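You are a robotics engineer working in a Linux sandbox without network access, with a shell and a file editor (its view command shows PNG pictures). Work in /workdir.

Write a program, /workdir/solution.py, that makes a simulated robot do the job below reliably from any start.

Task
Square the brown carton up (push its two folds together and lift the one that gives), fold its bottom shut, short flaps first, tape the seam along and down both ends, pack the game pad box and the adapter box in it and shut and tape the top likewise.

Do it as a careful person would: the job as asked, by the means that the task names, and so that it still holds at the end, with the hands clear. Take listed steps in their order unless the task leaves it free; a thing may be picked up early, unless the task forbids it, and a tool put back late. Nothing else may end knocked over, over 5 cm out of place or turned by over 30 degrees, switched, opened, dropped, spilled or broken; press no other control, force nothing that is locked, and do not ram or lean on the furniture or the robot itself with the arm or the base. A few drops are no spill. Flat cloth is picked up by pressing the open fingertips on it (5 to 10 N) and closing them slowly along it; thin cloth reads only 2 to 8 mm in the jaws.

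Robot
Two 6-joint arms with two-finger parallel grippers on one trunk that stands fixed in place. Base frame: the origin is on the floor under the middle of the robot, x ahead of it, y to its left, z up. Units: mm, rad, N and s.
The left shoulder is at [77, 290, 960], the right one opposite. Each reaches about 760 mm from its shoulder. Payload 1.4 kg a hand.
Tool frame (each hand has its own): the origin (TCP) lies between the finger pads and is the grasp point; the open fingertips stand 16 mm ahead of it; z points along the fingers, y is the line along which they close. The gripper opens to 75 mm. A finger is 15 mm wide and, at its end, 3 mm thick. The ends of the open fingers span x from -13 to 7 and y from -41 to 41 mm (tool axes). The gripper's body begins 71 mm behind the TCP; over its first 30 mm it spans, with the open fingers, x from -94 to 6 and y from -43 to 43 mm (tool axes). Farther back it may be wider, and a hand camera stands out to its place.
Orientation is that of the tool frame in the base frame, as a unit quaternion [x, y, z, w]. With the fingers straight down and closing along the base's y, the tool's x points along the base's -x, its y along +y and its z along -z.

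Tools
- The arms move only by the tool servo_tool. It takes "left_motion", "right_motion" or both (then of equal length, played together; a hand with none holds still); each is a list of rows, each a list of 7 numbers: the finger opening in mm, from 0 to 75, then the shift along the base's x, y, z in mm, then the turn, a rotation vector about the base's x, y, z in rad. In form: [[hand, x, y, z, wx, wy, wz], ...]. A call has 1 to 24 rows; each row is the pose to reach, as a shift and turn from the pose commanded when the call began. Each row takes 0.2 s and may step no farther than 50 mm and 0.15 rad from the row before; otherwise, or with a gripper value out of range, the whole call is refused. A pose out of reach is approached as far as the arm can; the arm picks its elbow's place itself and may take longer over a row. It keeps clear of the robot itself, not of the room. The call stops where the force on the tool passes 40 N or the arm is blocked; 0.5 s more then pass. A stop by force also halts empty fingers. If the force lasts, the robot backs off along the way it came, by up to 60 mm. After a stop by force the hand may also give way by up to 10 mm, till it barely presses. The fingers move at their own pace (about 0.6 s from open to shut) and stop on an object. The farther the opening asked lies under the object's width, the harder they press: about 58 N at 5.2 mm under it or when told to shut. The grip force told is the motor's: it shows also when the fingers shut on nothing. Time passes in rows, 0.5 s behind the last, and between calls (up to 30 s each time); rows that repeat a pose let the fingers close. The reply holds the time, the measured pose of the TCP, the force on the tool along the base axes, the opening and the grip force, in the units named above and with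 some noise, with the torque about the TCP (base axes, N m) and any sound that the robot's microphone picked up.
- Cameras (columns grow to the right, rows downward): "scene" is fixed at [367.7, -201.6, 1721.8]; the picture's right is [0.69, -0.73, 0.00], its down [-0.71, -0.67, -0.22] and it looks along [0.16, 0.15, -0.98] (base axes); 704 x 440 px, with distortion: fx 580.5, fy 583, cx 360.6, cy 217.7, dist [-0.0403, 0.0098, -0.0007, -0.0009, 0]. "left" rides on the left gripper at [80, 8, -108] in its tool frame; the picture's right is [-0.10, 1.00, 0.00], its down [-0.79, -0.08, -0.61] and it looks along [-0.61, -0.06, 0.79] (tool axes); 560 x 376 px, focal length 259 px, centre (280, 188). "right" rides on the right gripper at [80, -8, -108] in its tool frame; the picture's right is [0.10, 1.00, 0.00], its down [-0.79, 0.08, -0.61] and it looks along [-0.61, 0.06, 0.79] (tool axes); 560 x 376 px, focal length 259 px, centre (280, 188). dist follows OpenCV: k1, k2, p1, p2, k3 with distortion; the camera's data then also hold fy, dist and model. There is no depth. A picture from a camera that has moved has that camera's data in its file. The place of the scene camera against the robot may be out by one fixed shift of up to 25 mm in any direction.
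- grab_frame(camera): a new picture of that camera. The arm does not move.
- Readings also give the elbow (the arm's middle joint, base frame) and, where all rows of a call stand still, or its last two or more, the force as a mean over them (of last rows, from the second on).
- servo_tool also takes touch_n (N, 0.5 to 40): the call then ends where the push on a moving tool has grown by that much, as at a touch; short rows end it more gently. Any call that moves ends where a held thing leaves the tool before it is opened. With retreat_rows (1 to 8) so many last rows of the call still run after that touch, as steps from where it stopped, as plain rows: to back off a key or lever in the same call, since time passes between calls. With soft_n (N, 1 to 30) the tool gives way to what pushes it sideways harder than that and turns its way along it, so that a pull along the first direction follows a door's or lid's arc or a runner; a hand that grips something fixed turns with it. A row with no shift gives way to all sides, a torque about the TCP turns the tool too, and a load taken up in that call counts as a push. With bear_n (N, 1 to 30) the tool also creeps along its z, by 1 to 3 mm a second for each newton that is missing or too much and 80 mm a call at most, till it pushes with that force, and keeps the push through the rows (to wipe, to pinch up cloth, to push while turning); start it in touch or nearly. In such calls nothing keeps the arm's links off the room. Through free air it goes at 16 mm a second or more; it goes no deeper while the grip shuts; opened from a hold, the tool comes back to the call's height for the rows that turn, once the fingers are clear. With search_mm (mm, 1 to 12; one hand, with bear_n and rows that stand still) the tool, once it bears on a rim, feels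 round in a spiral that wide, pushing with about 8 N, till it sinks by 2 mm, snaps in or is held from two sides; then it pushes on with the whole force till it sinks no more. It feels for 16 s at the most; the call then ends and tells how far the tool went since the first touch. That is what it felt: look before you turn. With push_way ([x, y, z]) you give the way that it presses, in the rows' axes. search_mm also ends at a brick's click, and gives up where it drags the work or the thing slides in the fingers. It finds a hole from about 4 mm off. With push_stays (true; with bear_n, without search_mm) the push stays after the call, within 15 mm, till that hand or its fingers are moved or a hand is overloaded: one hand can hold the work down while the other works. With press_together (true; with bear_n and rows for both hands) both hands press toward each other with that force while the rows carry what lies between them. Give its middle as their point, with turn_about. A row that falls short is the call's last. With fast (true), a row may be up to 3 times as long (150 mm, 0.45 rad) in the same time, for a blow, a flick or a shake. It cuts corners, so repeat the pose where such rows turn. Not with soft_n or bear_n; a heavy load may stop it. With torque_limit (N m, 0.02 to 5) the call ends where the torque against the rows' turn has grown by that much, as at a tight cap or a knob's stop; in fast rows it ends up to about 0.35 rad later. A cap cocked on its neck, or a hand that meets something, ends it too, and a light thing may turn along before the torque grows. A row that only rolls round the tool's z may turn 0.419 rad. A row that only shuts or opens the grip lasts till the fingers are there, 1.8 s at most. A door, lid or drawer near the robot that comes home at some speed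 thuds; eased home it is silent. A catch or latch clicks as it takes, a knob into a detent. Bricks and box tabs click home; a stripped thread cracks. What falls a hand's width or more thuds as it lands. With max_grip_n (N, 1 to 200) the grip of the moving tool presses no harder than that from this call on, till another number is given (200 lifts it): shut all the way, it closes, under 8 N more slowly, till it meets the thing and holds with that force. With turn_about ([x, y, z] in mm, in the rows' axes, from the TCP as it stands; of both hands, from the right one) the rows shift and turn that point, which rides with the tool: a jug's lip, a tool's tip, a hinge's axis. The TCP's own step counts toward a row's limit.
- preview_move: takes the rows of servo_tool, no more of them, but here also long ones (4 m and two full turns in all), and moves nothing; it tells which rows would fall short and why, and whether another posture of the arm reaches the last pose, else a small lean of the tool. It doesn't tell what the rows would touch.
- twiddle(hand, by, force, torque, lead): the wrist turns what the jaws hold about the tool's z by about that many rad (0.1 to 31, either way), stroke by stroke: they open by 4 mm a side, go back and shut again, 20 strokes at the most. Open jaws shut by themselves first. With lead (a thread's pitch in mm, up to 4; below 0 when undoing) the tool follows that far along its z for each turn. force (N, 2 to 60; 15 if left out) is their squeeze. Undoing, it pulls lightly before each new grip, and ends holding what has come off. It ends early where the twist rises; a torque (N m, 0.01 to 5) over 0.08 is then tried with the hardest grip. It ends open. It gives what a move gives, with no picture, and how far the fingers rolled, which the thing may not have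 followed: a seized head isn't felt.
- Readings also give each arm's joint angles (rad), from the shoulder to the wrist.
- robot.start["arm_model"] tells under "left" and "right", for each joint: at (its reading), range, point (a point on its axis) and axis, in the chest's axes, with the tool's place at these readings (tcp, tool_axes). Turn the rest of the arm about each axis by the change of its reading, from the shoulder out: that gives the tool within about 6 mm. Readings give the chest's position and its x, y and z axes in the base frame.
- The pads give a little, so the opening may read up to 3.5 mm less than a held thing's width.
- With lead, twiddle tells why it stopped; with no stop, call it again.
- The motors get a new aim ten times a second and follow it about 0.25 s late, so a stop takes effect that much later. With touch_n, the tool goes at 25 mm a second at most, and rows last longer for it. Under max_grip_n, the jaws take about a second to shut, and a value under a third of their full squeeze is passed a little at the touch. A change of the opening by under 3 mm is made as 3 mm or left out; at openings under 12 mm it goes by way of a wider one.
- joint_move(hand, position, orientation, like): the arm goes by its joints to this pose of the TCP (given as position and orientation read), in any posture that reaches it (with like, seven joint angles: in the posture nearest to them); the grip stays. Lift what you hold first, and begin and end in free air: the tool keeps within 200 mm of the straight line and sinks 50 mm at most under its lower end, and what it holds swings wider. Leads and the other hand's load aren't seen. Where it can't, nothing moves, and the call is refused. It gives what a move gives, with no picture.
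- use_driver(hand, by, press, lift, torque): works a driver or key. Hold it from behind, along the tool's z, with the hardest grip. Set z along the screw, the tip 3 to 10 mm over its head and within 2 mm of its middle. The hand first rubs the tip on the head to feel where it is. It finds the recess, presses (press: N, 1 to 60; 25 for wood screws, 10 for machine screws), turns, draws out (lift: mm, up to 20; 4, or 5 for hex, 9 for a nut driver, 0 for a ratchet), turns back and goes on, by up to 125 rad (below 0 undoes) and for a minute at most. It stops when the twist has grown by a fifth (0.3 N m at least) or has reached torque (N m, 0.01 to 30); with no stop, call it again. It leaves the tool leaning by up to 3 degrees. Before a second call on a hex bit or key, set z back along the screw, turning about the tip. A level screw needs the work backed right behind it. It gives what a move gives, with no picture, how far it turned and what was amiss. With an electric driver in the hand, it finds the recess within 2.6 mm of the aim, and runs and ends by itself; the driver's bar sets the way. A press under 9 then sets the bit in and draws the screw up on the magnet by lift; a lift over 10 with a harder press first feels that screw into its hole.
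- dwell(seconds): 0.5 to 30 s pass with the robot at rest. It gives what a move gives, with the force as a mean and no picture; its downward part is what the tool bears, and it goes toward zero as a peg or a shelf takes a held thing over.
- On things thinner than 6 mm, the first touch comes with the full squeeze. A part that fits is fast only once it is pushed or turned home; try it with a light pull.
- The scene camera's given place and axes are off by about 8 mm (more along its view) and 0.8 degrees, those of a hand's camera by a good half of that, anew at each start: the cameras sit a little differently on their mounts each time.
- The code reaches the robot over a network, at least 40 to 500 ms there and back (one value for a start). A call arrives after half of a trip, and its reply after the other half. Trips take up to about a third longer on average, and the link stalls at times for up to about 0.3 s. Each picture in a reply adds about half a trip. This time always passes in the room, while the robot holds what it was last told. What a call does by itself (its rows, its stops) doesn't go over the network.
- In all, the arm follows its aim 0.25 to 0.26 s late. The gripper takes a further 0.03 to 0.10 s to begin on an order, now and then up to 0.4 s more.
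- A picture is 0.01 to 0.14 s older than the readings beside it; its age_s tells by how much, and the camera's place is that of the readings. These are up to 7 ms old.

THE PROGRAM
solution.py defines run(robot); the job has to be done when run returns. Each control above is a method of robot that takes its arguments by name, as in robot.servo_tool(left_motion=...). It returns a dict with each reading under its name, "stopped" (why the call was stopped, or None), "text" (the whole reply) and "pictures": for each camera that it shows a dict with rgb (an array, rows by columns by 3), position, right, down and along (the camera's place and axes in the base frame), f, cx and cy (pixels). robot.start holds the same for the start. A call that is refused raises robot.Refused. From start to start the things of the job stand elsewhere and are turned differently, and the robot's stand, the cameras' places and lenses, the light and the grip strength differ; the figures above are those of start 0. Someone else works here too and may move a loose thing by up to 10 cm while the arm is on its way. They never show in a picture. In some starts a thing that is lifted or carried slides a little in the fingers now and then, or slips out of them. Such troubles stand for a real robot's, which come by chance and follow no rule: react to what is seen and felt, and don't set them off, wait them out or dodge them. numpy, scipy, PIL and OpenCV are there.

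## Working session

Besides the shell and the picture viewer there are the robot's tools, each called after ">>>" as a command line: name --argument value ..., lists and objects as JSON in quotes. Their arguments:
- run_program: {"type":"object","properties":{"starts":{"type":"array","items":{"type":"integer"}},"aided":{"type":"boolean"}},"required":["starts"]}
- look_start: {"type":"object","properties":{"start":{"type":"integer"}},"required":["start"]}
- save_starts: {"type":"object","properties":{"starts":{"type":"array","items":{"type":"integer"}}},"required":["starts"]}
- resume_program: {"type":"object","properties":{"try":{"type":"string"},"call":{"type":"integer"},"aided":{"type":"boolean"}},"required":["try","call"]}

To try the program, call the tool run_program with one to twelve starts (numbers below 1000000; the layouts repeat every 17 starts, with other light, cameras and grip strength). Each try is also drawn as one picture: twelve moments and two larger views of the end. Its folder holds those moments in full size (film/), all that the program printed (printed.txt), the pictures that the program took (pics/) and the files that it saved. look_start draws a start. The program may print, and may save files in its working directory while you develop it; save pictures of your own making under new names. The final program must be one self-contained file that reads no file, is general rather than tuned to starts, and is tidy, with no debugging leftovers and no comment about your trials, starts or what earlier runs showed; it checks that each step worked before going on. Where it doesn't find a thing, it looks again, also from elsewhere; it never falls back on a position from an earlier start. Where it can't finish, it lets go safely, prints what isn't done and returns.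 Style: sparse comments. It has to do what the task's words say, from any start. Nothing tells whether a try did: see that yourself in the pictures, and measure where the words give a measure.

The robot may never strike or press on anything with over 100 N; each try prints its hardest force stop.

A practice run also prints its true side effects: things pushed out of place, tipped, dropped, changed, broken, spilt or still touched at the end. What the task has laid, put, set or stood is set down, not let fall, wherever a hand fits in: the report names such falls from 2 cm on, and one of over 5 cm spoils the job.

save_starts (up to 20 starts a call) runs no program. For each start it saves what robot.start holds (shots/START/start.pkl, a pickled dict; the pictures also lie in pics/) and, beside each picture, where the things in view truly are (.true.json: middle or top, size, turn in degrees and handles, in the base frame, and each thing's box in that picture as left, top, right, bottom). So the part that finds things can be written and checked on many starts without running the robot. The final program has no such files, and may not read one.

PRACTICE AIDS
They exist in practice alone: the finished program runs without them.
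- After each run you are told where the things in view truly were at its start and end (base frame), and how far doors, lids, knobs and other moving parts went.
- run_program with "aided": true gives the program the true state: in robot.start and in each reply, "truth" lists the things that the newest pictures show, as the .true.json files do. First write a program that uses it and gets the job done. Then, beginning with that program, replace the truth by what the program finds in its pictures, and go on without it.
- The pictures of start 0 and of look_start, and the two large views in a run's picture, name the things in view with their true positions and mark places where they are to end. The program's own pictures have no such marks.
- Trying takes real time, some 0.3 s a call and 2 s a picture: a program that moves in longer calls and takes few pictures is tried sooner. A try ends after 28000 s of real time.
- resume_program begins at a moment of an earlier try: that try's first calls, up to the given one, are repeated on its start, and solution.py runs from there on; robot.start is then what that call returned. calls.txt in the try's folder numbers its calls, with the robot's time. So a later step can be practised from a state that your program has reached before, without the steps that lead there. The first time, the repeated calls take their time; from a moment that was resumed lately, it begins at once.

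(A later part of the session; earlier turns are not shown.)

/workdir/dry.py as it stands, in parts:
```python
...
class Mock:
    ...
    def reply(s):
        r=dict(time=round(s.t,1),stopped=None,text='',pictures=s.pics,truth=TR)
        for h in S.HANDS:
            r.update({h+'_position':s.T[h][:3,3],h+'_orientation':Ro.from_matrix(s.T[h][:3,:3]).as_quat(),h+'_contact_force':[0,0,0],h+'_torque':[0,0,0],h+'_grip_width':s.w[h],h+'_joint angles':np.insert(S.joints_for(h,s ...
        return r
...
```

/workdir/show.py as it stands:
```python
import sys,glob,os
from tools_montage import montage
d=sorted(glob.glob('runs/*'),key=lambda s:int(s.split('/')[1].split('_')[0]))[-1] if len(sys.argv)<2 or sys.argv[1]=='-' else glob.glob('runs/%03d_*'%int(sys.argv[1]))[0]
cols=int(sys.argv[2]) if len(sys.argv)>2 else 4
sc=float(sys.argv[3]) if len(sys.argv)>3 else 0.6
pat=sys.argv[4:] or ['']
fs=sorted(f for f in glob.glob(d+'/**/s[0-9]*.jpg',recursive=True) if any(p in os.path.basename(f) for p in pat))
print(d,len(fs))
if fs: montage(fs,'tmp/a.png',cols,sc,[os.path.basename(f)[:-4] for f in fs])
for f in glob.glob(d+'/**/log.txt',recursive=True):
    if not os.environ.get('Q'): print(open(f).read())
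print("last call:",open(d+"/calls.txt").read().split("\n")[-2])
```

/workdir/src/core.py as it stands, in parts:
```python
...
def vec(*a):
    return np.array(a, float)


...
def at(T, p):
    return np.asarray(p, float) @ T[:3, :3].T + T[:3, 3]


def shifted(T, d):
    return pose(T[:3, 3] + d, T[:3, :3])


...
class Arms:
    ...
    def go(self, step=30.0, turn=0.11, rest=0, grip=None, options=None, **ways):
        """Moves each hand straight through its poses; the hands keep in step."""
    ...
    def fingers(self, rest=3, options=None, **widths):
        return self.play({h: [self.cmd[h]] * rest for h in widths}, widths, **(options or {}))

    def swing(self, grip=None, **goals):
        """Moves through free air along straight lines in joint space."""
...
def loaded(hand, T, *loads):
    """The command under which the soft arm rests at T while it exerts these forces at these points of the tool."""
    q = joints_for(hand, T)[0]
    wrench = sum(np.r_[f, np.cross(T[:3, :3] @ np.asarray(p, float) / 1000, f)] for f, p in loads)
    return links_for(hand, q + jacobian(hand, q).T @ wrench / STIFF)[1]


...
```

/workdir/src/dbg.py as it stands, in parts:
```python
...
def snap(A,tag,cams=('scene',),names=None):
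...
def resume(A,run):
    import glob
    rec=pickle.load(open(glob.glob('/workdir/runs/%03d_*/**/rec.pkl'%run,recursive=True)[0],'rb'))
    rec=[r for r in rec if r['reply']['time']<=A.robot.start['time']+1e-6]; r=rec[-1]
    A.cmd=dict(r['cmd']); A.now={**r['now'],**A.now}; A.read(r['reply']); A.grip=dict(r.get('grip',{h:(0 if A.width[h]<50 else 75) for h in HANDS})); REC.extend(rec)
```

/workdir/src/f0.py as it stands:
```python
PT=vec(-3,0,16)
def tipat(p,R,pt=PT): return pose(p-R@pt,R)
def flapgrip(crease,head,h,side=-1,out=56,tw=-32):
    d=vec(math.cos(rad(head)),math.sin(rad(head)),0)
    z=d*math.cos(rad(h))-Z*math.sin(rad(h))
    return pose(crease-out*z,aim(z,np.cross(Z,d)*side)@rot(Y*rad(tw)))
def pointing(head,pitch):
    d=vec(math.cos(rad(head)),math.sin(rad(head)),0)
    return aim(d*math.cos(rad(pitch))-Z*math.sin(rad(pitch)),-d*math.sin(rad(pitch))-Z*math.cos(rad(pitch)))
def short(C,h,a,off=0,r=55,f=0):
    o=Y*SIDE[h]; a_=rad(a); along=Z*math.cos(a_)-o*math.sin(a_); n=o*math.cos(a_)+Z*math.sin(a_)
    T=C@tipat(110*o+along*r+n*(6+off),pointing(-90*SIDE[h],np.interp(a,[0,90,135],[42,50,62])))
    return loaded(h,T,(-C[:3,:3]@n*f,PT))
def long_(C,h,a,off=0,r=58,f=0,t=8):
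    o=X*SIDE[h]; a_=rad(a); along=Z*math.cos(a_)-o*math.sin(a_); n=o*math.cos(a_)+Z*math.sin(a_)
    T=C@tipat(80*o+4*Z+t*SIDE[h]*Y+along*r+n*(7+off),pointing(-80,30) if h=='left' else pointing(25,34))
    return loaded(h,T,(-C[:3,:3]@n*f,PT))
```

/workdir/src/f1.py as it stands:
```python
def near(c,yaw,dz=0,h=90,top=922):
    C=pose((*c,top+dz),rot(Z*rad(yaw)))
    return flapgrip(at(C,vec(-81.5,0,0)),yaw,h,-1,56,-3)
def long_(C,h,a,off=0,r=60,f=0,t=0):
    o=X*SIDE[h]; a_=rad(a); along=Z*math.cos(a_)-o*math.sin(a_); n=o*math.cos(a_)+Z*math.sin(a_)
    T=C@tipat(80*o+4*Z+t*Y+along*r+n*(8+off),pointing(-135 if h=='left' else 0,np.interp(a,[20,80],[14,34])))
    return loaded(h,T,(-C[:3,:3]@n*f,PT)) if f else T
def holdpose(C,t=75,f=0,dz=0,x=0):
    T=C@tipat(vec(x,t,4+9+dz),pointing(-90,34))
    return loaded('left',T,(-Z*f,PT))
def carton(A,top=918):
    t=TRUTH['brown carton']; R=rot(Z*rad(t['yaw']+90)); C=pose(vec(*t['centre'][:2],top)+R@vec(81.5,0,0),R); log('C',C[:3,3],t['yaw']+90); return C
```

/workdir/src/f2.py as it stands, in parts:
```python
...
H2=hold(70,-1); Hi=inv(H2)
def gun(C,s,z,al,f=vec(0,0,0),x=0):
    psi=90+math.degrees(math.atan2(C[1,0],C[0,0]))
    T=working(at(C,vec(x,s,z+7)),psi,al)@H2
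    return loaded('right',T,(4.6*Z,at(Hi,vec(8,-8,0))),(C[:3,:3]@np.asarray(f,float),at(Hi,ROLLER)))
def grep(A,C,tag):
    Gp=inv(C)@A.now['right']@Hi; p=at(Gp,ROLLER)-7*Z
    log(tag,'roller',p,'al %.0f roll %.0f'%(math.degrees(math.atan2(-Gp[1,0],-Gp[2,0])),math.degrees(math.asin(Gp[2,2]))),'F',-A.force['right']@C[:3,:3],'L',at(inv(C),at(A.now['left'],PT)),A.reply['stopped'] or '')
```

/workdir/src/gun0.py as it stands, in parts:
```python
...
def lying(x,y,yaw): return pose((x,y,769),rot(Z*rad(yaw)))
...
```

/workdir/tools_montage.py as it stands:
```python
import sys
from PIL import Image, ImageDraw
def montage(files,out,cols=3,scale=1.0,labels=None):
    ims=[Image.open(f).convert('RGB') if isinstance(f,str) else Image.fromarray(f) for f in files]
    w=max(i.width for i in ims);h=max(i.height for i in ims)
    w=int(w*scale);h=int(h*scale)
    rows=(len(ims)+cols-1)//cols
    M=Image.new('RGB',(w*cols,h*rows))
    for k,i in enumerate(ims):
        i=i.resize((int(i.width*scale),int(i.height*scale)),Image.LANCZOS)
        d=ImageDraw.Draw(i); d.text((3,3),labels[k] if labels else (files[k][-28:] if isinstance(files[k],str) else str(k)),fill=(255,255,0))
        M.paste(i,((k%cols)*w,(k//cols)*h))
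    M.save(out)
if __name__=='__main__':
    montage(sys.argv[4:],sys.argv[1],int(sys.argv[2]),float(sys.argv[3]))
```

>>> resume_program --try "034_start15" --call 156 --aided true

```text
start 15: the program ran to its end; ended at 285 s after 16 calls; force stops 0; side effects: tape gun is still touched; picture: runs/036_start15/film.png
truly, at the start (base frame, mm): brown carton middle [440.0, -85.0, 742.0], turned -90.0 degrees; game pad box middle [450.0, 125.0, 760.0], turned -90.0 degrees; brown carton inside top [395.0, -85.0, 823.0], turned -90.0 degrees; adapter box middle [450.0, 220.0, 765.0], turned -90.0 degrees; red tape gun middle [460.0, -494.0, 769.0], turned 0.0 degrees; brown carton right bottom flap middle [353.0, -275.0, 745.0], turned to -0.0 degrees (shut 90.0, open 0.0); brown carton back bottom flap middle [349.0, -245.0, 751.0], turned to 0.0 degrees (shut 90.0, open 0.0); brown carton left bottom flap middle [353.0, -55.0, 748.0], turned to 0.0 degrees (shut 90.0, open 0.0); brown carton left wall middle [440.0, -55.0, 748.0], turned to 2.0 degrees (shut 90.0, open 0.0); brown carton front bottom flap middle [349.0, -85.0, 742.0], turned to 0.0 degrees (shut 90.0, open 0.0); brown carton back wall middle [440.0, -245.0, 751.0], turned to 178.0 degrees (shut 90.0, open 0.0); brown carton left top flap middle [527.0, -55.0, 748.0], turned to 0.0 degrees (shut 90.0, open 0.0); brown carton front top flap middle [531.0, -85.0, 742.0], turned to 0.0 degrees (shut 90.0, open 0.0); brown carton back top flap middle [531.0, -245.0, 751.0], turned to 0.0 degrees (shut 90.0, open 0.0)
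truly, at the end (base frame, mm): brown carton middle [292.0, -111.0, 900.0], turned -45.0 degrees; game pad box middle [450.0, 125.0, 760.0], turned -90.0 degrees; brown carton inside top [339.0, -42.0, 941.0], turned -45.0 degrees; adapter box middle [450.0, 220.0, 765.0], turned -90.0 degrees; brown carton back wall middle [411.0, 1.0, 900.0], turned to 92.2 degrees (shut 90.0, open 0.0); red tape gun middle [249.0, 42.0, 1074.0], turned -33.0 degrees; brown carton back bottom flap middle [370.0, -15.0, 948.0], turned to 90.3 degrees (shut 90.0, open 0.0); brown carton back top flap middle [432.0, -23.0, 815.0], turned to 1.5 degrees (shut 90.0, open 0.0); brown carton right bottom flap middle [389.0, -89.0, 968.0], turned to 92.0 degrees (shut 90.0, open 0.0); brown carton right wall middle [426.0, -129.0, 939.0], turned to 87.8 degrees (shut 90.0, open 0.0); brown carton left bottom flap middle [292.0, 3.0, 919.0], turned to 90.7 degrees (shut 90.0, open 0.0); brown carton front bottom flap middle [308.0, -69.0, 947.0], turned to 90.3 degrees (shut 90.0, open 0.0); brown carton left wall middle [277.0, 19.0, 861.0], turned to 87.8 degrees (shut 90.0, open 0.0); brown carton right top flap middle [447.0, -151.0, 857.0], turned to 0.0 degrees (shut 90.0, open 0.0); brown carton left top flap middle [298.0, -4.0, 780.0], turned to 1.1 degrees (shut 90.0, open 0.0); leaflet middle [810.0, -165.0, 873.0], turned -90.0 degrees
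truly, parts that move: brown carton right bottom flap turns from 90 (shut) to 0 (open) degrees: -0 at the start, -0 to 92 on the way, 92 at the end; brown carton back bottom flap turns from 90 (shut) to 0 (open) degrees: 0 at the start, 0 to 90.4 on the way, 90.3 at the end; brown carton left bottom flap turns from 90 (shut) to 0 (open) degrees: 0 at the start, 0 to 90.7 on the way, 90.7 at the end; brown carton left wall turns from 90 (shut) to 0 (open) degrees: 2 at the start, 2 to 87.9 on the way, 87.8 at the end; brown carton front bottom flap turns from 90 (shut) to 0 (open) degrees: 0 at the start, 0 to 90.3 on the way, 90.3 at the end; brown carton back wall turns from 90 (shut) to 0 (open) degrees: 178 at the start, 92.1 to 178 on the way, 92.2 at the end; brown carton left top flap turns from 90 (shut) to 0 (open) degrees: 0 at the start, 0 to 1.1 on the way, 1.1 at the end; brown carton front top flap turns from 90 (shut) to 0 (open) degrees: 0 at the start, 0 to 0 on the way, 0 at the end
```

```bash
cd /workdir && python3 show.py - 3 0.75 view top end
```

```text
runs/036_start15 6
   s bB=90.4 fB=90.3 lB=90.7 lW=87.9 rB=92 rW=87.9 ncarton[323, -154, 871] y-45.0 t90
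C [380.6 -96.4 918. ] 45.0
   TEXT ['heard: rip']
off roller [ -1.1 -70.6  10.5] al 31 roll -1 F [-0.9 -0.2 -1.7] L [120.7 178.2  23.3] 
   off bB=90.3 bT=-1.8 fB=90.3 lB=90.7 lW=87.9 rB=92 rW=87.9 ncarton[324, -153, 871] y-45.0 t90
   view bB=90.3 fB=90.3 lB=90.7 lW=87.9 rB=92 rW=87.9 ncarton[324, -152, 871] y-45.0 t90
   TEXT ['heard: rip, rip']
top-30 roller [ -2.6 -13.   11.5] al 35 roll -1 F [-0.1  1.3 -4.1] L [164.2  35.6 -21. ] 
   top-30 bB=90.3 fB=90.3 lB=90.7 lW=87.8 rB=92 rW=87.8 ncarton[326, -150, 871] y-45.0 t90
C [383.6 -92.4 918. ] 45.0
   TEXT ['heard: rip']
top20 roller [-1.9 36.1 12.1] al 35 roll -2 F [ 0.8  3.2 -1.8] L [159.2  34.9 -21. ] 
   top20 bB=90.3 fB=90.3 lB=90.7 lW=87.8 rB=92 rW=87.8 ncarton[326, -150, 871] y-45.0 t90
C [383.6 -92.4 918. ] 45.0
   TEXT ['heard: rip']
top70 roller [ 0.2 89.5 12.8] al 35 roll -2 F [ 0.9  2.9 -3.1] L [159.1  34.8 -21. ] 
   top70 bB=90.3 fB=90.3 lB=90.7 lW=87.8 rB=92 rW=87.8 ncarton[326, -150, 871] y-45.0 t90
C [383.6 -92.4 918. ] 45.0
   TEXT ['heard: rip']
top105 roller [  6.5 157.7   6.4] al 29 roll -3 F [ 1.3 -1.  -2.5] L [159.3  34.8 -20.9] 
   top105 bB=90.3 fB=90.3 lB=90.7 lW=87.8 rB=92 rW=87.8 ncarton[295, -114, 899] y-45.0 t91
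C [352.6 -56.4 918. ] 45.0
   end bB=90.3 fB=90.3 lB=90.7 lW=87.8 rB=92 rW=87.8 ncarton[293, -112, 900] y-45.0 t91

last call: 172 285.0 s grab_frame
```

View /workdir/tmp/a.png

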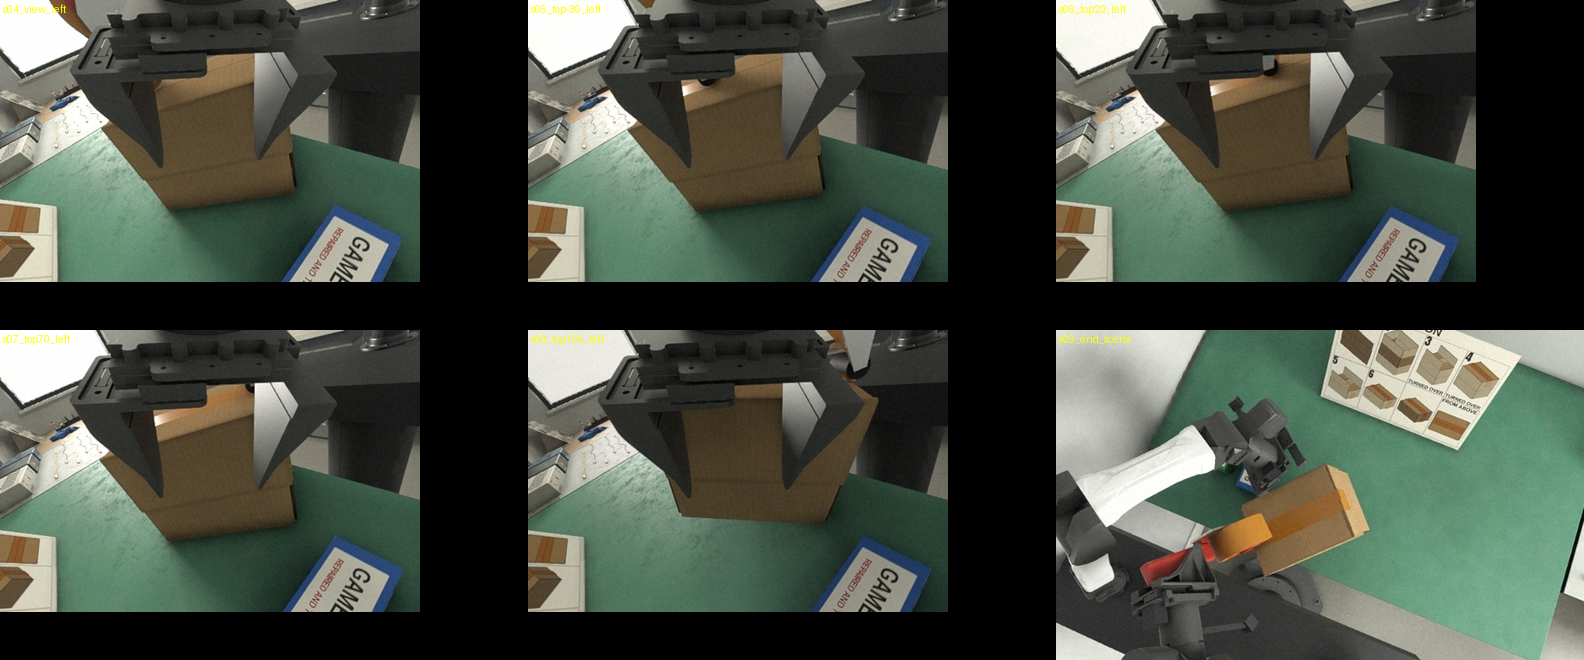

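```bash
cd /workdir
grep -n "" runs/036_start15/calls.txt | tail -17 | cut -d: -f2 | tr '\n' ';'
cat > src/e15.py <<'E'
def pin(C,f=0,dz=0,x=55,t=-20,pitch=35):
    return loaded('left',C@tipat(vec(x,t,4+9+dz),pointing(-140,pitch)),(-Z*f,PT))
def run(robot):
    A=Arms(robot); resume(A,36); snap(A,'s'); C=carton(A)
    A.go(left=shifted(A.cmd['left'],vec(20,20,50))); A.swing(left=pin(C,dz=30,x=90),grip={'left':0})
    A.go(left=[pin(C,dz=10),pin(C,dz=-4,f=12)],step=8,rest=2); snap(A,'pin',('scene','left')); grep(A,C,'pin')
    g=lambda s,z,al,f:gun(C,s,z,al,f,x=-10)
    A.go(right=g(95,12,38,(0,0,-8)),step=8); grep(A,C,'t95')
    A.go(right=[g(113,12,40,(0,0,-6)),g(121.5,8.5,42,(0,-3,-4)),g(125,0,44,(0,-4,-2))],step=4); grep(A,C,'edge'); snap(A,'edge',('scene','left'))
    A.go(right=g(125,-25,44,(0,-4,-2)),step=5); grep(A,C,'w25'); snap(A,'w25')
    A.go(right=g(125,-55,44,(0,-4,-2)),step=5); grep(A,C,'w55'); snap(A,'w55')
    for al in (34,26,18,10):
        A.go(right=g(125,-55,al,(0,-4,-1)),turn=0.04); grep(A,C,'al%d'%al)
    snap(A,'cut')
    A.go(right=g(165,-45,15,(0,0,0)),step=6); grep(A,C,'away'); snap(A,'away')
    A.go(right=g(165,40,15,(0,0,0)),step=10); grep(A,C,'up'); snap(A,'up')
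E
./mk.sh src/core.py src/dbg.py src/gun0.py src/f0.py src/f1.py src/f2.py src/e15.py; python3 dry.py 36 167
```

```text
156 266.9 s grab_frame;157 267.0 s grab_frame;158 268.2 s servo_tool;159 273.2 s servo_tool;160 273.2 s grab_frame;161 273.3 s grab_frame;162 276.3 s servo_tool;163 276.4 s grab_frame;164 279.0 s servo_tool;165 279.1 s grab_frame;166 281.1 s servo_tool;167 281.1 s grab_frame;168 283.1 s servo_tool;169 283.2 s grab_frame;170 284.8 s servo_tool;171 284.9 s grab_frame;172 285.0 s grab_frame;call 5 CLEAR ((48, 'fore', 'fing'), 5) 11
call 12 CLEAR ((48, 'fore', 'fing'), 14) 15
call 13 CLEAR ((48, 'fore', 'fing'), 0) 9
dry run done: 13 calls, t=308
```

```bash
cd /workdir && sed -i 's/def pin(C,f=0,dz=0,x=55,t=-20,pitch=35)/def pin(C,f=0,dz=0,x=58,t=-30,pitch=35)/; s/pointing(-140,pitch)/pointing(-155,pitch)/' src/e15.py; ./mk.sh src/core.py src/dbg.py src/gun0.py src/f0.py src/f1.py src/f2.py src/e15.py; python3 dry.py 36 167
```

```text
call 2 left margin -0.06 row 7/7 [467. -39. 964.] [ 0.48  1.16  0.24  1.58  0.62 -1.37] ['swing:184', 'run:360']
call 3 left margin -0.02 row 1/18 [464. -44. 961.] [ 0.5   1.06  0.45  1.45  0.62 -1.35] ['go:172', 'run:361']
call 5 CLEAR ((49, 'upper', 'fing'), 5) 11
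dry run done: 13 calls, t=308
```

```bash
cd /workdir && sed -i 's/t=-30,pitch=35)/t=-30,pitch=55)/; s/pointing(-155,pitch)/pointing(-150,pitch)/' src/e15.py; ./mk.sh src/core.py src/dbg.py src/gun0.py src/f0.py src/f1.py src/f2.py src/e15.py; python3 dry.py 36 167
```

```text
call 2 left margin -0.06 row 5/5 [455. -33. 961.] [ 0.59  1.1   0.24  1.59  0.99 -1.2 ] ['swing:184', 'run:360']
call 3 left margin -0.06 row 5/16 [444. -64. 949.] [ 0.65  1.13  0.24  1.53  1.01 -1.12] ['go:172', 'run:361']
call 3 CLEAR ((35, 'fore', 'fing'), 11) 16
call 4 CLEAR ((33, 'fore', 'fing'), 4) 8
call 5 CLEAR ((34, 'fore', 'fing'), 0) 11
call 6 CLEAR ((30, 'upper', 'fing'), 5) 6
call 7 CLEAR ((27, 'upper', 'fing'), 2) 7
call 8 CLEAR ((29, 'upper', 'fing'), 0) 5
call 9 CLEAR ((34, 'fore', 'fing'), 0) 4
call 10 CLEAR ((36, 'fore', 'fing'), 0) 4
call 11 CLEAR ((37, 'fore', 'fing'), 1) 4
call 12 CLEAR ((32, 'fore', 'fing'), 7) 15
call 13 CLEAR ((38, 'fore', 'fing'), 0) 9
dry run done: 13 calls, t=307
```

```bash
cd /workdir && sed -i 's/x=58,t=-30,pitch=55)/x=58,t=-25,pitch=30)/; s/pointing(-150,pitch)/pointing(-143,pitch)/' src/e15.py; ./mk.sh src/core.py src/dbg.py src/gun0.py src/f0.py src/f1.py src/f2.py src/e15.py; python3 dry.py 36 167
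```

```text
dry run done: 13 calls, t=308
```

>>> resume_program --try "036_start15" --call 167 --aided true

```text
start 15: the program ran to its end; ended at 310 s after 23 calls; force stops 0; side effects: carton back bottom is still touched; tape gun is still touched; picture: runs/037_start15/film.png
truly, at the start (base frame, mm): brown carton middle [440.0, -85.0, 742.0], turned -90.0 degrees; game pad box middle [450.0, 125.0, 760.0], turned -90.0 degrees; brown carton inside top [395.0, -85.0, 823.0], turned -90.0 degrees; adapter box middle [450.0, 220.0, 765.0], turned -90.0 degrees; red tape gun middle [460.0, -494.0, 769.0], turned 0.0 degrees; brown carton right bottom flap middle [353.0, -275.0, 745.0], turned to -0.0 degrees (shut 90.0, open 0.0); brown carton back bottom flap middle [349.0, -245.0, 751.0], turned to 0.0 degrees (shut 90.0, open 0.0); brown carton left bottom flap middle [353.0, -55.0, 748.0], turned to 0.0 degrees (shut 90.0, open 0.0); brown carton left wall middle [440.0, -55.0, 748.0], turned to 2.0 degrees (shut 90.0, open 0.0); brown carton front bottom flap middle [349.0, -85.0, 742.0], turned to 0.0 degrees (shut 90.0, open 0.0); brown carton back wall middle [440.0, -245.0, 751.0], turned to 178.0 degrees (shut 90.0, open 0.0); brown carton left top flap middle [527.0, -55.0, 748.0], turned to 0.0 degrees (shut 90.0, open 0.0); brown carton front top flap middle [531.0, -85.0, 742.0], turned to 0.0 degrees (shut 90.0, open 0.0); brown carton back top flap middle [531.0, -245.0, 751.0], turned to 0.0 degrees (shut 90.0, open 0.0)
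truly, at the end (base frame, mm): brown carton middle [328.0, -148.0, 871.0], turned -45.0 degrees; game pad box middle [450.0, 125.0, 760.0], turned -90.0 degrees; brown carton inside top [386.0, -91.0, 916.0], turned -45.0 degrees; adapter box middle [450.0, 220.0, 765.0], turned -90.0 degrees; brown carton back bottom flap middle [419.0, -66.0, 922.0], turned to 90.3 degrees (shut 90.0, open 0.0); brown carton back wall middle [448.0, -37.0, 871.0], turned to 92.2 degrees (shut 90.0, open 0.0); red tape gun middle [266.0, 15.0, 1113.0], turned -42.0 degrees; brown carton right bottom flap middle [439.0, -142.0, 917.0], turned to 92.0 degrees (shut 90.0, open 0.0); brown carton left bottom flap middle [336.0, -43.0, 918.0], turned to 91.0 degrees (shut 90.0, open 0.0); brown carton front bottom flap middle [357.0, -120.0, 922.0], turned to 90.4 degrees (shut 90.0, open 0.0); brown carton right wall middle [467.0, -171.0, 871.0], turned to 87.8 degrees (shut 90.0, open 0.0); brown carton left wall middle [309.0, -14.0, 871.0], turned to 87.8 degrees (shut 90.0, open 0.0); leaflet middle [810.0, -165.0, 873.0], turned -90.0 degrees
truly, parts that move: brown carton right bottom flap turns from 90 (shut) to 0 (open) degrees: -0 at the start, -0 to 92 on the way, 92 at the end; brown carton back bottom flap turns from 90 (shut) to 0 (open) degrees: 0 at the start, 0 to 90.4 on the way, 90.3 at the end; brown carton left bottom flap turns from 90 (shut) to 0 (open) degrees: 0 at the start, 0 to 91 on the way, 91 at the end; brown carton left wall turns from 90 (shut) to 0 (open) degrees: 2 at the start, 2 to 87.9 on the way, 87.8 at the end; brown carton front bottom flap turns from 90 (shut) to 0 (open) degrees: 0 at the start, 0 to 90.4 on the way, 90.4 at the end; brown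 carton back wall turns from 90 (shut) to 0 (open) degrees: 178 at the start, 92.1 to 178 on the way, 92.2 at the end; brown carton left top flap turns from 90 (shut) to 0 (open) degrees: 0 at the start, 0 to 1.1 on the way, 1.1 at the end; brown carton front top flap turns from 90 (shut) to 0 (open) degrees: 0 at the start, -1.4 to 2 on the way, 2 at the end
```

```bash
cd /workdir && python3 show.py - 4 0.55 pin edge w55 cut away up
```

```text
runs/037_start15 8
   s bB=90.3 fB=90.3 lB=90.7 lW=87.8 rB=92 rW=87.8 ncarton[326, -150, 871] y-45.0 t90
C [383.6 -92.4 918. ] 45.0
   pin bB=90.3 fB=90.3 lB=90.7 lW=87.8 rB=92 rW=87.8 ncarton[326, -150, 871] y-45.0 t90
pin roller [-2.1 36.9 12. ] al 35 roll -2 F [ 0.3  1.1 -4.7] L [ 62.3 -23.9   0.7] 
   TEXT ['heard: rip, rip']
t95 roller [-11.7  89.   13.1] al 39 roll 0 F [-0.3 -0.1 -4.5] L [ 62.2 -23.9   0.7] 
   TEXT ['heard: rip']
edge roller [-30.4  81.5  15.3] al 51 roll 2 F [-0.8  0.2  1.6] L [ 62.1 -23.9   0.7] 
   edge bB=90.3 fB=90.3 lB=90.7 lW=87.8 rB=92 rW=87.8 ncarton[326, -150, 871] y-45.0 t90
w25 roller [-33.4  69.1  13.7] al 54 roll 1 F [ 0.  -0.3 -3.4] L [ 62.1 -23.9   0.7] 
   w25 bB=90.3 fB=90.3 lB=90.7 lW=87.8 rB=92 rW=87.8 ncarton[326, -150, 871] y-45.0 t90
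w55 roller [-39.8  48.6  10.9] al 60 roll 1 F [-0.6 -2.  -8.1] L [ 62.1 -23.9   0.6] 
   w55 bB=90.3 fB=90.3 lB=90.7 lW=87.8 rB=92 rW=87.8 ncarton[326, -150, 871] y-45.0 t90
al34 roller [-37.1  35.7  10.6] al 50 roll -0 F [-1.1 -1.5 -8.1] L [ 62.  -23.8   0.6] 
al26 roller [-23.5  30.4  10.3] al 42 roll -3 F [ 2.3  0.3 -9.2] L [ 62.  -23.8   0.5] 
   TEXT ['heard: snap, rip']
al18 roller [14.4 53.5 11.9] al 28 roll -9 F [-0.3 -0.  -7.9] L [ 62.  -23.8   0.5] 
al10 roller [33.8 66.3 12.7] al 18 roll -11 F [ 0.9  1.1 -4.5] L [ 61.9 -23.7   0.4] 
   cut bB=90.3 fB=90.3 lB=90.7 rB=92 rW=87.8 ncarton[332, -145, 871] y-45.0 t90
   TEXT ['heard: snap']
away roller [ -8.9 166.5 -43.4] al 15 roll -0 F [2.4 2.8 6.9] L [ 61.8 -24.    0.6] 
   away bB=90.3 fB=90.4 lB=91 lW=87.8 rB=92 rW=87.8 ncarton[328, -148, 871] y-45.0 t90
up roller [ -7.1 168.4  42.2] al 14 roll -1 F [2.  3.5 9.6] L [ 61.8 -24.    0.6] 
   up bB=90.3 fB=90.4 lB=91 lW=87.8 rB=92 rW=87.8 ncarton[328, -148, 871] y-45.0 t90

last call: 190 309.9 s grab_frame
```

View /workdir/tmp/a.png

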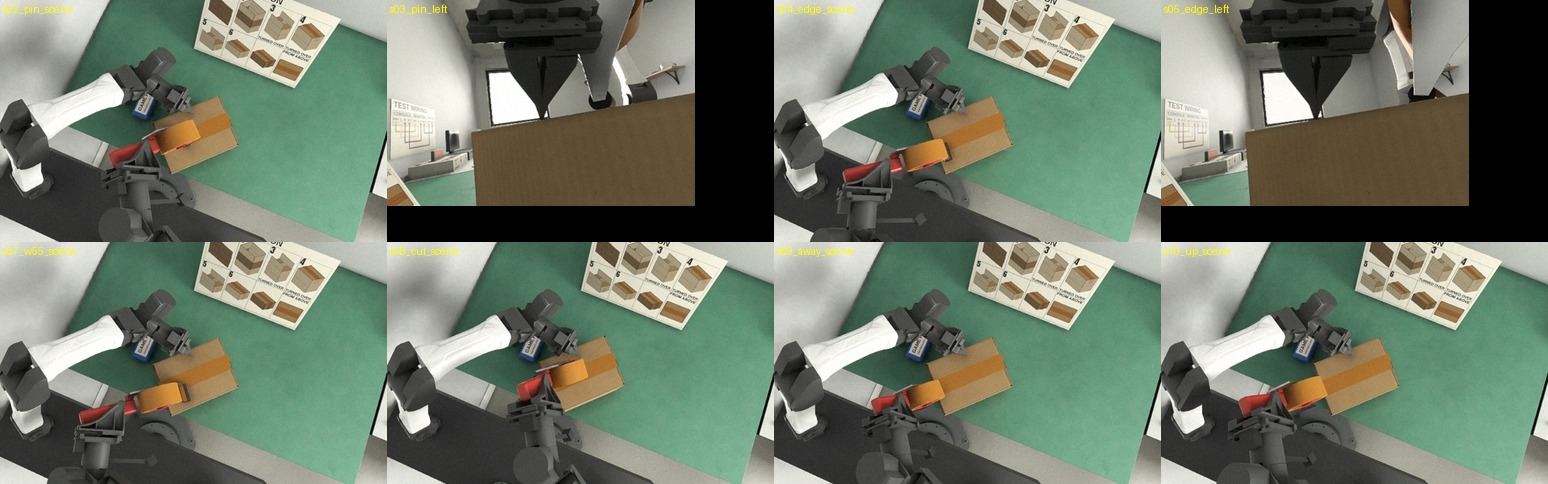

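```bash
cd /workdir
sed -n '168,176p' runs/037_start15/calls.txt | tr '\n' ';'
cat > src/e16.py <<'E'
def run(robot):
    A=Arms(robot); resume(A,37); snap(A,'s'); C=carton(A)
    g=lambda s,z,al,f:gun(C,s,z,al,f,x=-3)
    A.go(right=g(112,12,40,(0,0,-6)),step=5); grep(A,C,'t112')
    A.go(right=g(122,10,44,(0,0,-2)),step=5); grep(A,C,'t122')
    A.go(right=[g(133,3,46,(0,0,-1)),g(131,-14,48,(0,0,-1))],step=4); grep(A,C,'edge'); snap(A,'edge',('scene','left'))
    A.go(right=g(125,-14,48,(0,-3,-1)),step=5); grep(A,C,'w14')
    A.go(right=g(125,-35,48,(0,-4,-1)),step=5); grep(A,C,'w35')
    A.go(right=g(125,-55,48,(0,-4,-1)),step=5); grep(A,C,'w55'); snap(A,'w55')
    for al in (40,34,28,22,16,10):
        A.go(right=g(125,-55,al,(0,-4,-1)),turn=0.04); grep(A,C,'al%d'%al)
        if 'snap' in A.reply['text']: break
    snap(A,'cut')
    A.go(right=g(165,-45,25,(0,0,0)),step=6); grep(A,C,'away'); snap(A,'away')
    A.go(right=g(165,60,25,(0,0,0)),step=10); grep(A,C,'up'); snap(A,'up')
E
./mk.sh src/core.py src/dbg.py src/gun0.py src/f0.py src/f1.py src/f2.py src/e16.py; python3 dry.py 37 174
```

```text
168 281.2 s grab_frame;169 282.2 s servo_tool;170 284.4 s servo_tool;171 288.8 s servo_tool;172 288.8 s grab_frame;173 288.9 s grab_frame;174 291.1 s servo_tool;175 293.9 s servo_tool;176 294.0 s grab_frame;call 1 CLEAR ((52, 'fore', 'fing'), 4) 5
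call 2 CLEAR ((47, 'fore', 'fing'), 3) 4
call 3 CLEAR ((47, 'fore', 'fing'), 0) 11
call 13 CLEAR ((50, 'fore', 'fing'), 19) 20
call 14 CLEAR ((47, 'fore', 'fing'), 1) 11
dry run done: 14 calls, t=315
```

>>> resume_program --try "037_start15" --call 174 --aided true

```text
start 15: the program ran to its end; ended at 309 s after 16 calls; force stops 0; side effects: carton back bottom is still touched; tape gun is still touched; picture: runs/038_start15/film.png
truly, at the start (base frame, mm): brown carton middle [440.0, -85.0, 742.0], turned -90.0 degrees; game pad box middle [450.0, 125.0, 760.0], turned -90.0 degrees; brown carton inside top [395.0, -85.0, 823.0], turned -90.0 degrees; adapter box middle [450.0, 220.0, 765.0], turned -90.0 degrees; red tape gun middle [460.0, -494.0, 769.0], turned 0.0 degrees; brown carton right bottom flap middle [353.0, -275.0, 745.0], turned to -0.0 degrees (shut 90.0, open 0.0); brown carton back bottom flap middle [349.0, -245.0, 751.0], turned to 0.0 degrees (shut 90.0, open 0.0); brown carton left bottom flap middle [353.0, -55.0, 748.0], turned to 0.0 degrees (shut 90.0, open 0.0); brown carton left wall middle [440.0, -55.0, 748.0], turned to 2.0 degrees (shut 90.0, open 0.0); brown carton front bottom flap middle [349.0, -85.0, 742.0], turned to 0.0 degrees (shut 90.0, open 0.0); brown carton back wall middle [440.0, -245.0, 751.0], turned to 178.0 degrees (shut 90.0, open 0.0); brown carton left top flap middle [527.0, -55.0, 748.0], turned to 0.0 degrees (shut 90.0, open 0.0); brown carton front top flap middle [531.0, -85.0, 742.0], turned to 0.0 degrees (shut 90.0, open 0.0); brown carton back top flap middle [531.0, -245.0, 751.0], turned to 0.0 degrees (shut 90.0, open 0.0)
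truly, at the end (base frame, mm): brown carton middle [329.0, -157.0, 871.0], turned -43.0 degrees; game pad box middle [450.0, 125.0, 760.0], turned -90.0 degrees; brown carton inside top [385.0, -97.0, 916.0], turned -43.0 degrees; adapter box middle [450.0, 220.0, 765.0], turned -90.0 degrees; brown carton back bottom flap middle [417.0, -71.0, 922.0], turned to 90.3 degrees (shut 90.0, open 0.0); brown carton back wall middle [445.0, -41.0, 871.0], turned to 92.2 degrees (shut 90.0, open 0.0); red tape gun middle [252.0, 39.0, 1131.0], turned -41.0 degrees; brown carton right bottom flap middle [440.0, -147.0, 917.0], turned to 92.0 degrees (shut 90.0, open 0.0); brown carton left bottom flap middle [334.0, -51.0, 918.0], turned to 90.4 degrees (shut 90.0, open 0.0); brown carton front bottom flap middle [357.0, -127.0, 922.0], turned to 90.3 degrees (shut 90.0, open 0.0); brown carton right wall middle [469.0, -175.0, 871.0], turned to 87.8 degrees (shut 90.0, open 0.0); brown carton left wall middle [305.0, -23.0, 871.0], turned to 87.8 degrees (shut 90.0, open 0.0); leaflet middle [810.0, -165.0, 873.0], turned -90.0 degrees
truly, parts that move: brown carton right bottom flap turns from 90 (shut) to 0 (open) degrees: -0 at the start, -0 to 92 on the way, 92 at the end; brown carton back bottom flap turns from 90 (shut) to 0 (open) degrees: 0 at the start, 0 to 90.3 on the way, 90.3 at the end; brown carton left bottom flap turns from 90 (shut) to 0 (open) degrees: 0 at the start, 0 to 90.7 on the way, 90.4 at the end; brown carton left wall turns from 90 (shut) to 0 (open) degrees: 2 at the start, 2 to 87.9 on the way, 87.8 at the end; brown carton front bottom flap turns from 90 (shut) to 0 (open) degrees: 0 at the start, 0 to 90.3 on the way, 90.3 at the end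; brown carton back wall turns from 90 (shut) to 0 (open) degrees: 178 at the start, 92.2 to 178 on the way, 92.2 at the end; brown carton left top flap turns from 90 (shut) to 0 (open) degrees: 0 at the start, 0 to 1.1 on the way, 1.1 at the end; brown carton front top flap turns from 90 (shut) to 0 (open) degrees: 0 at the start, 0 to 0 on the way, 0 at the end
```

```bash
cd /workdir && python3 show.py - 3 0.6 edge w55 cut away up
```

```text
runs/038_start15 6
   s bB=90.3 fB=90.3 lB=90.7 lW=87.8 rB=92 rW=87.8 ncarton[326, -150, 871] y-45.0 t90
C [383.6 -92.4 918. ] 45.0
   TEXT ['heard: rip']
t112 roller [ -6.7 105.8  13.6] al 41 roll 0 F [-0.1  0.8 -1.7] L [ 62.1 -24.    0.7] 
t122 roller [ -3.6 127.6   1.6] al 43 roll 1 F [1.6 0.7 4.7] L [ 62.  -23.9   0.7] 
edge roller [ -0.6 136.2 -15.6] al 47 roll -0 F [2.3 2.3 3.4] L [ 62.  -23.9   0.7] 
   edge bB=90.3 fB=90.3 lB=90.7 lW=87.8 rB=92 rW=87.8 ncarton[327, -150, 871] y-45.0 t90
w14 roller [ -7.8 118.5 -14.5] al 49 roll 0 F [-1.3 -4.3  3.5] L [ 61.8 -23.9   0.7] 
w35 roller [ -6.9 118.3 -31.3] al 49 roll 0 F [-0.7 -2.7  2.4] L [ 61.8 -23.9   0.7] 
w55 roller [ -6.1 118.9 -52. ] al 49 roll -0 F [-0.5 -5.   3.1] L [ 61.8 -23.9   0.6] 
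   w55 bB=90.3 fB=90.3 lB=90.7 lW=87.8 rB=92 rW=87.8 ncarton[327, -150, 871] y-45.0 t90
   TEXT ['heard: snap']
al40 roller [ -8.6 113.9 -54.7] al 42 roll 1 F [-1.3 -4.6  4.4] L [ 61.8 -24.    0.7] 
   cut bB=90.3 fB=90.3 lB=90.7 lW=87.9 rB=92 rW=87.8 ncarton[329, -156, 871] y-43.0 t90
away roller [  0.5 168.8 -44.1] al 25 roll -1 F [-0.4 -0.5  5.5] L [ 61.8 -24.    0.7] 
   away bB=90.3 fB=90.3 lB=90.6 lW=87.8 rB=92 rW=87.8 ncarton[329, -157, 871] y-43.0 t90
up roller [ -0.4 168.9  61.9] al 24 roll -1 F [1.7 1.4 6.2] L [ 61.8 -24.    0.7] 
   up bB=90.3 fB=90.3 lB=90.4 lW=87.8 rB=92 rW=87.8 ncarton[329, -157, 871] y-43.0 t90

last call: 190 309.0 s grab_frame
```

View /workdir/tmp/a.png

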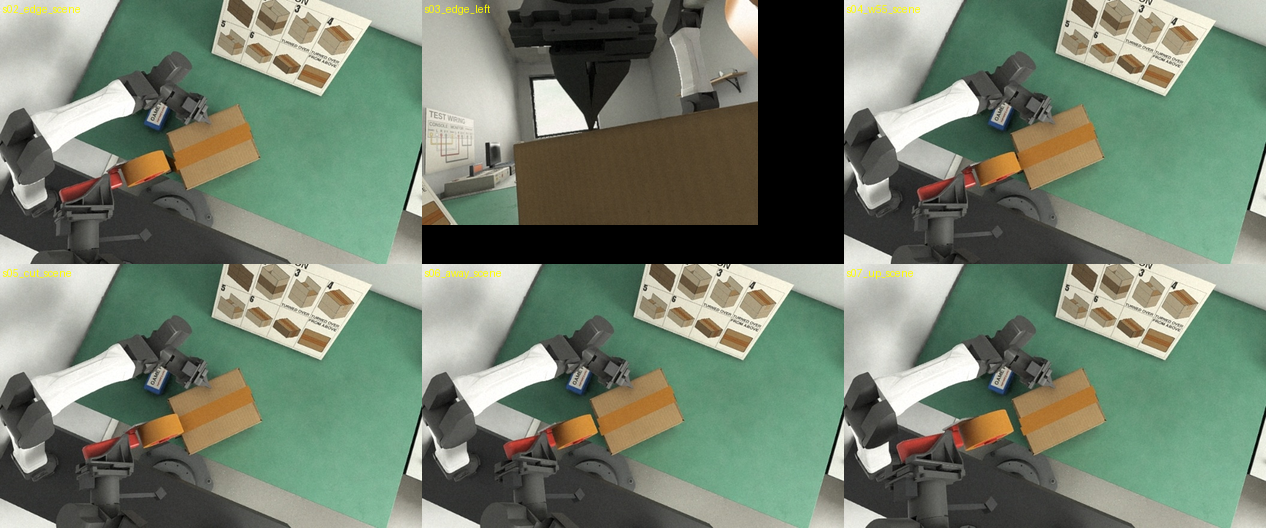

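```bash
cd /workdir && cat > src/f3.py <<'E'
def park(A):
    U=lying(430,-500,52)@H2
    A.swing(right=shifted(U,Z*200)); A.go(right=shifted(U,Z*40),step=20); A.go(right=loaded('right',U,(3*Z,at(Hi,vec(8,-8,0)))),step=8,rest=2)
    A.fingers(right=55); A.go(right=shifted(U,Z*120))
E
cat > src/e17.py <<'E'
def run(robot):
    A=Arms(robot); resume(A,38); snap(A,'s'); C=carton(A)
    A.go(right=gun(C,60,110,20)); A.go(right=gun(C,-190,110,20)); park(A)
    A.go(left=shifted(A.cmd['left'],vec(0,40,110)))
    A.swing(left=tipat(at(C,vec(0,165,30)),pointing(-45,50)),right=tipat(at(C,vec(-10,-150,20)),pointing(100,70)),grip={'left':75,'right':75}); snap(A,'ends',('left','right','scene'),G)
E
./mk.sh src/core.py src/dbg.py src/gun0.py src/f0.py src/f1.py src/f2.py src/f3.py src/e17.py; python3 dry.py 38 190
```

```text
call 4 right margin 0.05 row 6/6 [ 408. -557.  963.] [-0.86  0.72  1.01  1.48  1.23  1.36] ['park:358', 'run:362']
dry run done: 11 calls, t=335
```

>>> resume_program --try "038_start15" --call 190 --aided true

```text
start 15: the program ran to its end; ended at 337 s after 15 calls; force stops 0; side effects: none; picture: runs/039_start15/film.png
truly, at the start (base frame, mm): brown carton middle [440.0, -85.0, 742.0], turned -90.0 degrees; game pad box middle [450.0, 125.0, 760.0], turned -90.0 degrees; brown carton inside top [395.0, -85.0, 823.0], turned -90.0 degrees; adapter box middle [450.0, 220.0, 765.0], turned -90.0 degrees; red tape gun middle [460.0, -494.0, 769.0], turned 0.0 degrees; brown carton right bottom flap middle [353.0, -275.0, 745.0], turned to -0.0 degrees (shut 90.0, open 0.0); brown carton back bottom flap middle [349.0, -245.0, 751.0], turned to 0.0 degrees (shut 90.0, open 0.0); brown carton left bottom flap middle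 [353.0, -55.0, 748.0], turned to 0.0 degrees (shut 90.0, open 0.0); brown carton left wall middle [440.0, -55.0, 748.0], turned to 2.0 degrees (shut 90.0, open 0.0); brown carton front bottom flap middle [349.0, -85.0, 742.0], turned to 0.0 degrees (shut 90.0, open 0.0); brown carton back wall middle [440.0, -245.0, 751.0], turned to 178.0 degrees (shut 90.0, open 0.0); brown carton left top flap middle [527.0, -55.0, 748.0], turned to 0.0 degrees (shut 90.0, open 0.0); brown carton front top flap middle [531.0, -85.0, 742.0], turned to 0.0 degrees (shut 90.0, open 0.0); brown carton back top flap middle [531.0, -245.0, 751.0], turned to 0.0 degrees (shut 90.0, open 0.0)
truly, at the end (base frame, mm): brown carton middle [329.0, -157.0, 871.0], turned -43.0 degrees; game pad box middle [450.0, 125.0, 760.0], turned -90.0 degrees; brown carton inside top [385.0, -97.0, 916.0], turned -43.0 degrees; adapter box middle [450.0, 220.0, 765.0], turned -90.0 degrees; brown carton right wall middle [469.0, -175.0, 871.0], turned to 87.8 degrees (shut 90.0, open 0.0); brown carton right bottom flap middle [440.0, -147.0, 917.0], turned to 92.0 degrees (shut 90.0, open 0.0); brown carton left wall middle [305.0, -23.0, 871.0], turned to 87.8 degrees (shut 90.0, open 0.0); brown carton left bottom flap middle [334.0, -51.0, 918.0], turned to 90.3 degrees (shut 90.0, open 0.0); brown carton front bottom flap middle [357.0, -127.0, 922.0], turned to 90.3 degrees (shut 90.0, open 0.0); brown carton back bottom flap middle [417.0, -71.0, 922.0], turned to 90.3 degrees (shut 90.0, open 0.0); brown carton right top flap middle [469.0, -175.0, 784.0], turned to 0.0 degrees (shut 90.0, open 0.0); brown carton left top flap middle [306.0, -23.0, 784.0], turned to 1.1 degrees (shut 90.0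, open 0.0); brown carton back wall middle [445.0, -41.0, 871.0], turned to 92.2 degrees (shut 90.0, open 0.0); brown carton front top flap middle [330.0, -156.0, 780.0], turned to 1.7 degrees (shut 90.0, open 0.0); brown carton back top flap middle [445.0, -41.0, 780.0], turned to 0.4 degrees (shut 90.0, open 0.0); red tape gun middle [433.0, -503.0, 769.0], turned 51.0 degrees
truly, parts that move: brown carton right bottom flap turns from 90 (shut) to 0 (open) degrees: -0 at the start, -0 to 92 on the way, 92 at the end; brown carton back bottom flap turns from 90 (shut) to 0 (open) degrees: 0 at the start, 0 to 90.3 on the way, 90.3 at the end; brown carton left bottom flap turns from 90 (shut) to 0 (open) degrees: 0 at the start, 0 to 90.7 on the way, 90.3 at the end; brown carton left wall turns from 90 (shut) to 0 (open) degrees: 2 at the start, 2 to 87.9 on the way, 87.8 at the end; brown carton front bottom flap turns from 90 (shut) to 0 (open) degrees: 0 at the start, 0 to 90.3 on the way, 90.3 at the end; brown carton back wall turns from 90 (shut) to 0 (open) degrees: 178 at the start, 92.2 to 178 on the way, 92.2 at the end; brown carton left top flap turns from 90 (shut) to 0 (open) degrees: 0 at the start, 0 to 1.1 on the way, 1.1 at the end; brown carton front top flap turns from 90 (shut) to 0 (open) degrees: 0 at the start, 0 to 1.7 on the way, 1.7 at the end
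```

```bash
cd /workdir && python3 show.py - 3 0.9 ends
```

```text
runs/039_start15 3
   s bB=90.3 fB=90.3 lB=90.4 lW=87.8 rB=92 rW=87.8 ncarton[329, -157, 871] y-43.0 t90
C [384.6 -97.4 918. ] 47.0
   ends bB=90.3 fB=90.3 fT=1.7 lB=90.3 lW=87.8 rB=92 rW=87.8 tapegun[433, -503, 769] y51.0 t0

last call: 205 336.7 s grab_frame
```

View /workdir/tmp/a.png

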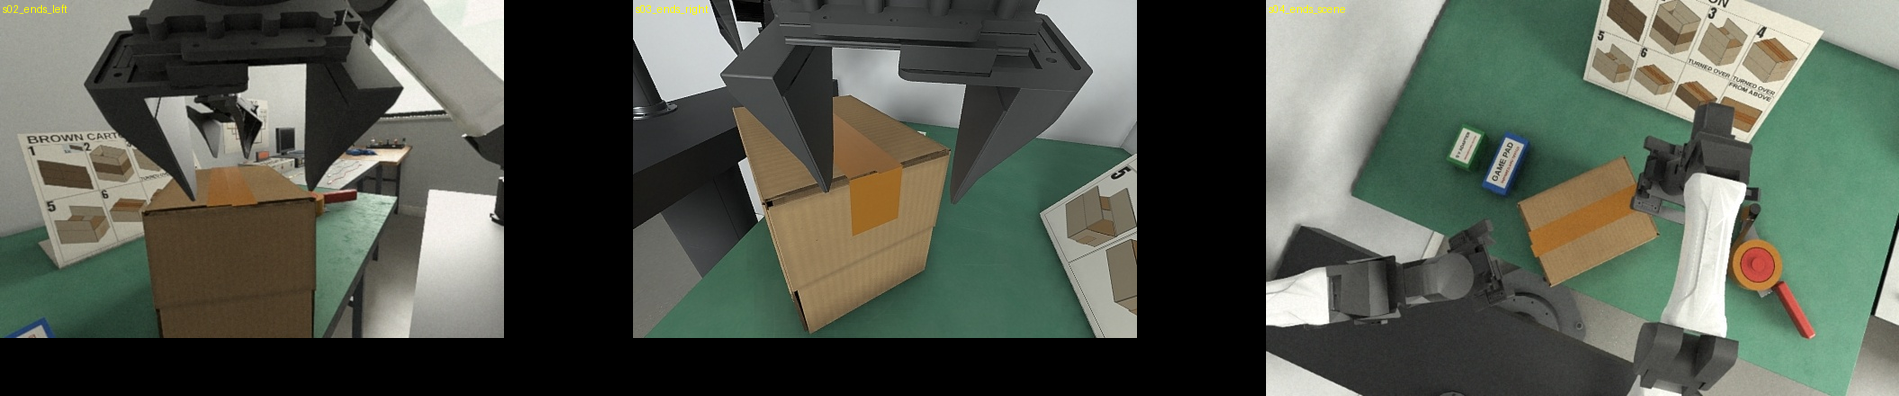

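```bash
cd /workdir && python3 - <<'E'
import cv2,numpy as np,glob
a=cv2.imread('runs/039_start15/s02_ends_left.jpg')[170:270,190:330]
b=cv2.imread('runs/039_start15/s04_ends_scene.jpg')[225:325,260:400]
c=cv2.imread('runs/038_start15/s05_w55_scene.jpg') if glob.glob('runs/038_start15/s05_w55_scene.jpg') else cv2.imread(glob.glob('runs/038_start15/*w55_scene.jpg')[0])
d=cv2.imread(glob.glob('runs/038_start15/*edge_scene.jpg')[0])
ims=[cv2.resize(x,None,fx=4.5,fy=4.5,interpolation=cv2.INTER_CUBIC) for x in (a,b,d[225:325,200:340],c[225:325,200:340])]
cv2.imwrite('tmp/a.png',np.vstack([np.hstack(ims[:2]),np.hstack(ims[2:])]))
E
```

```text
(no output)
```

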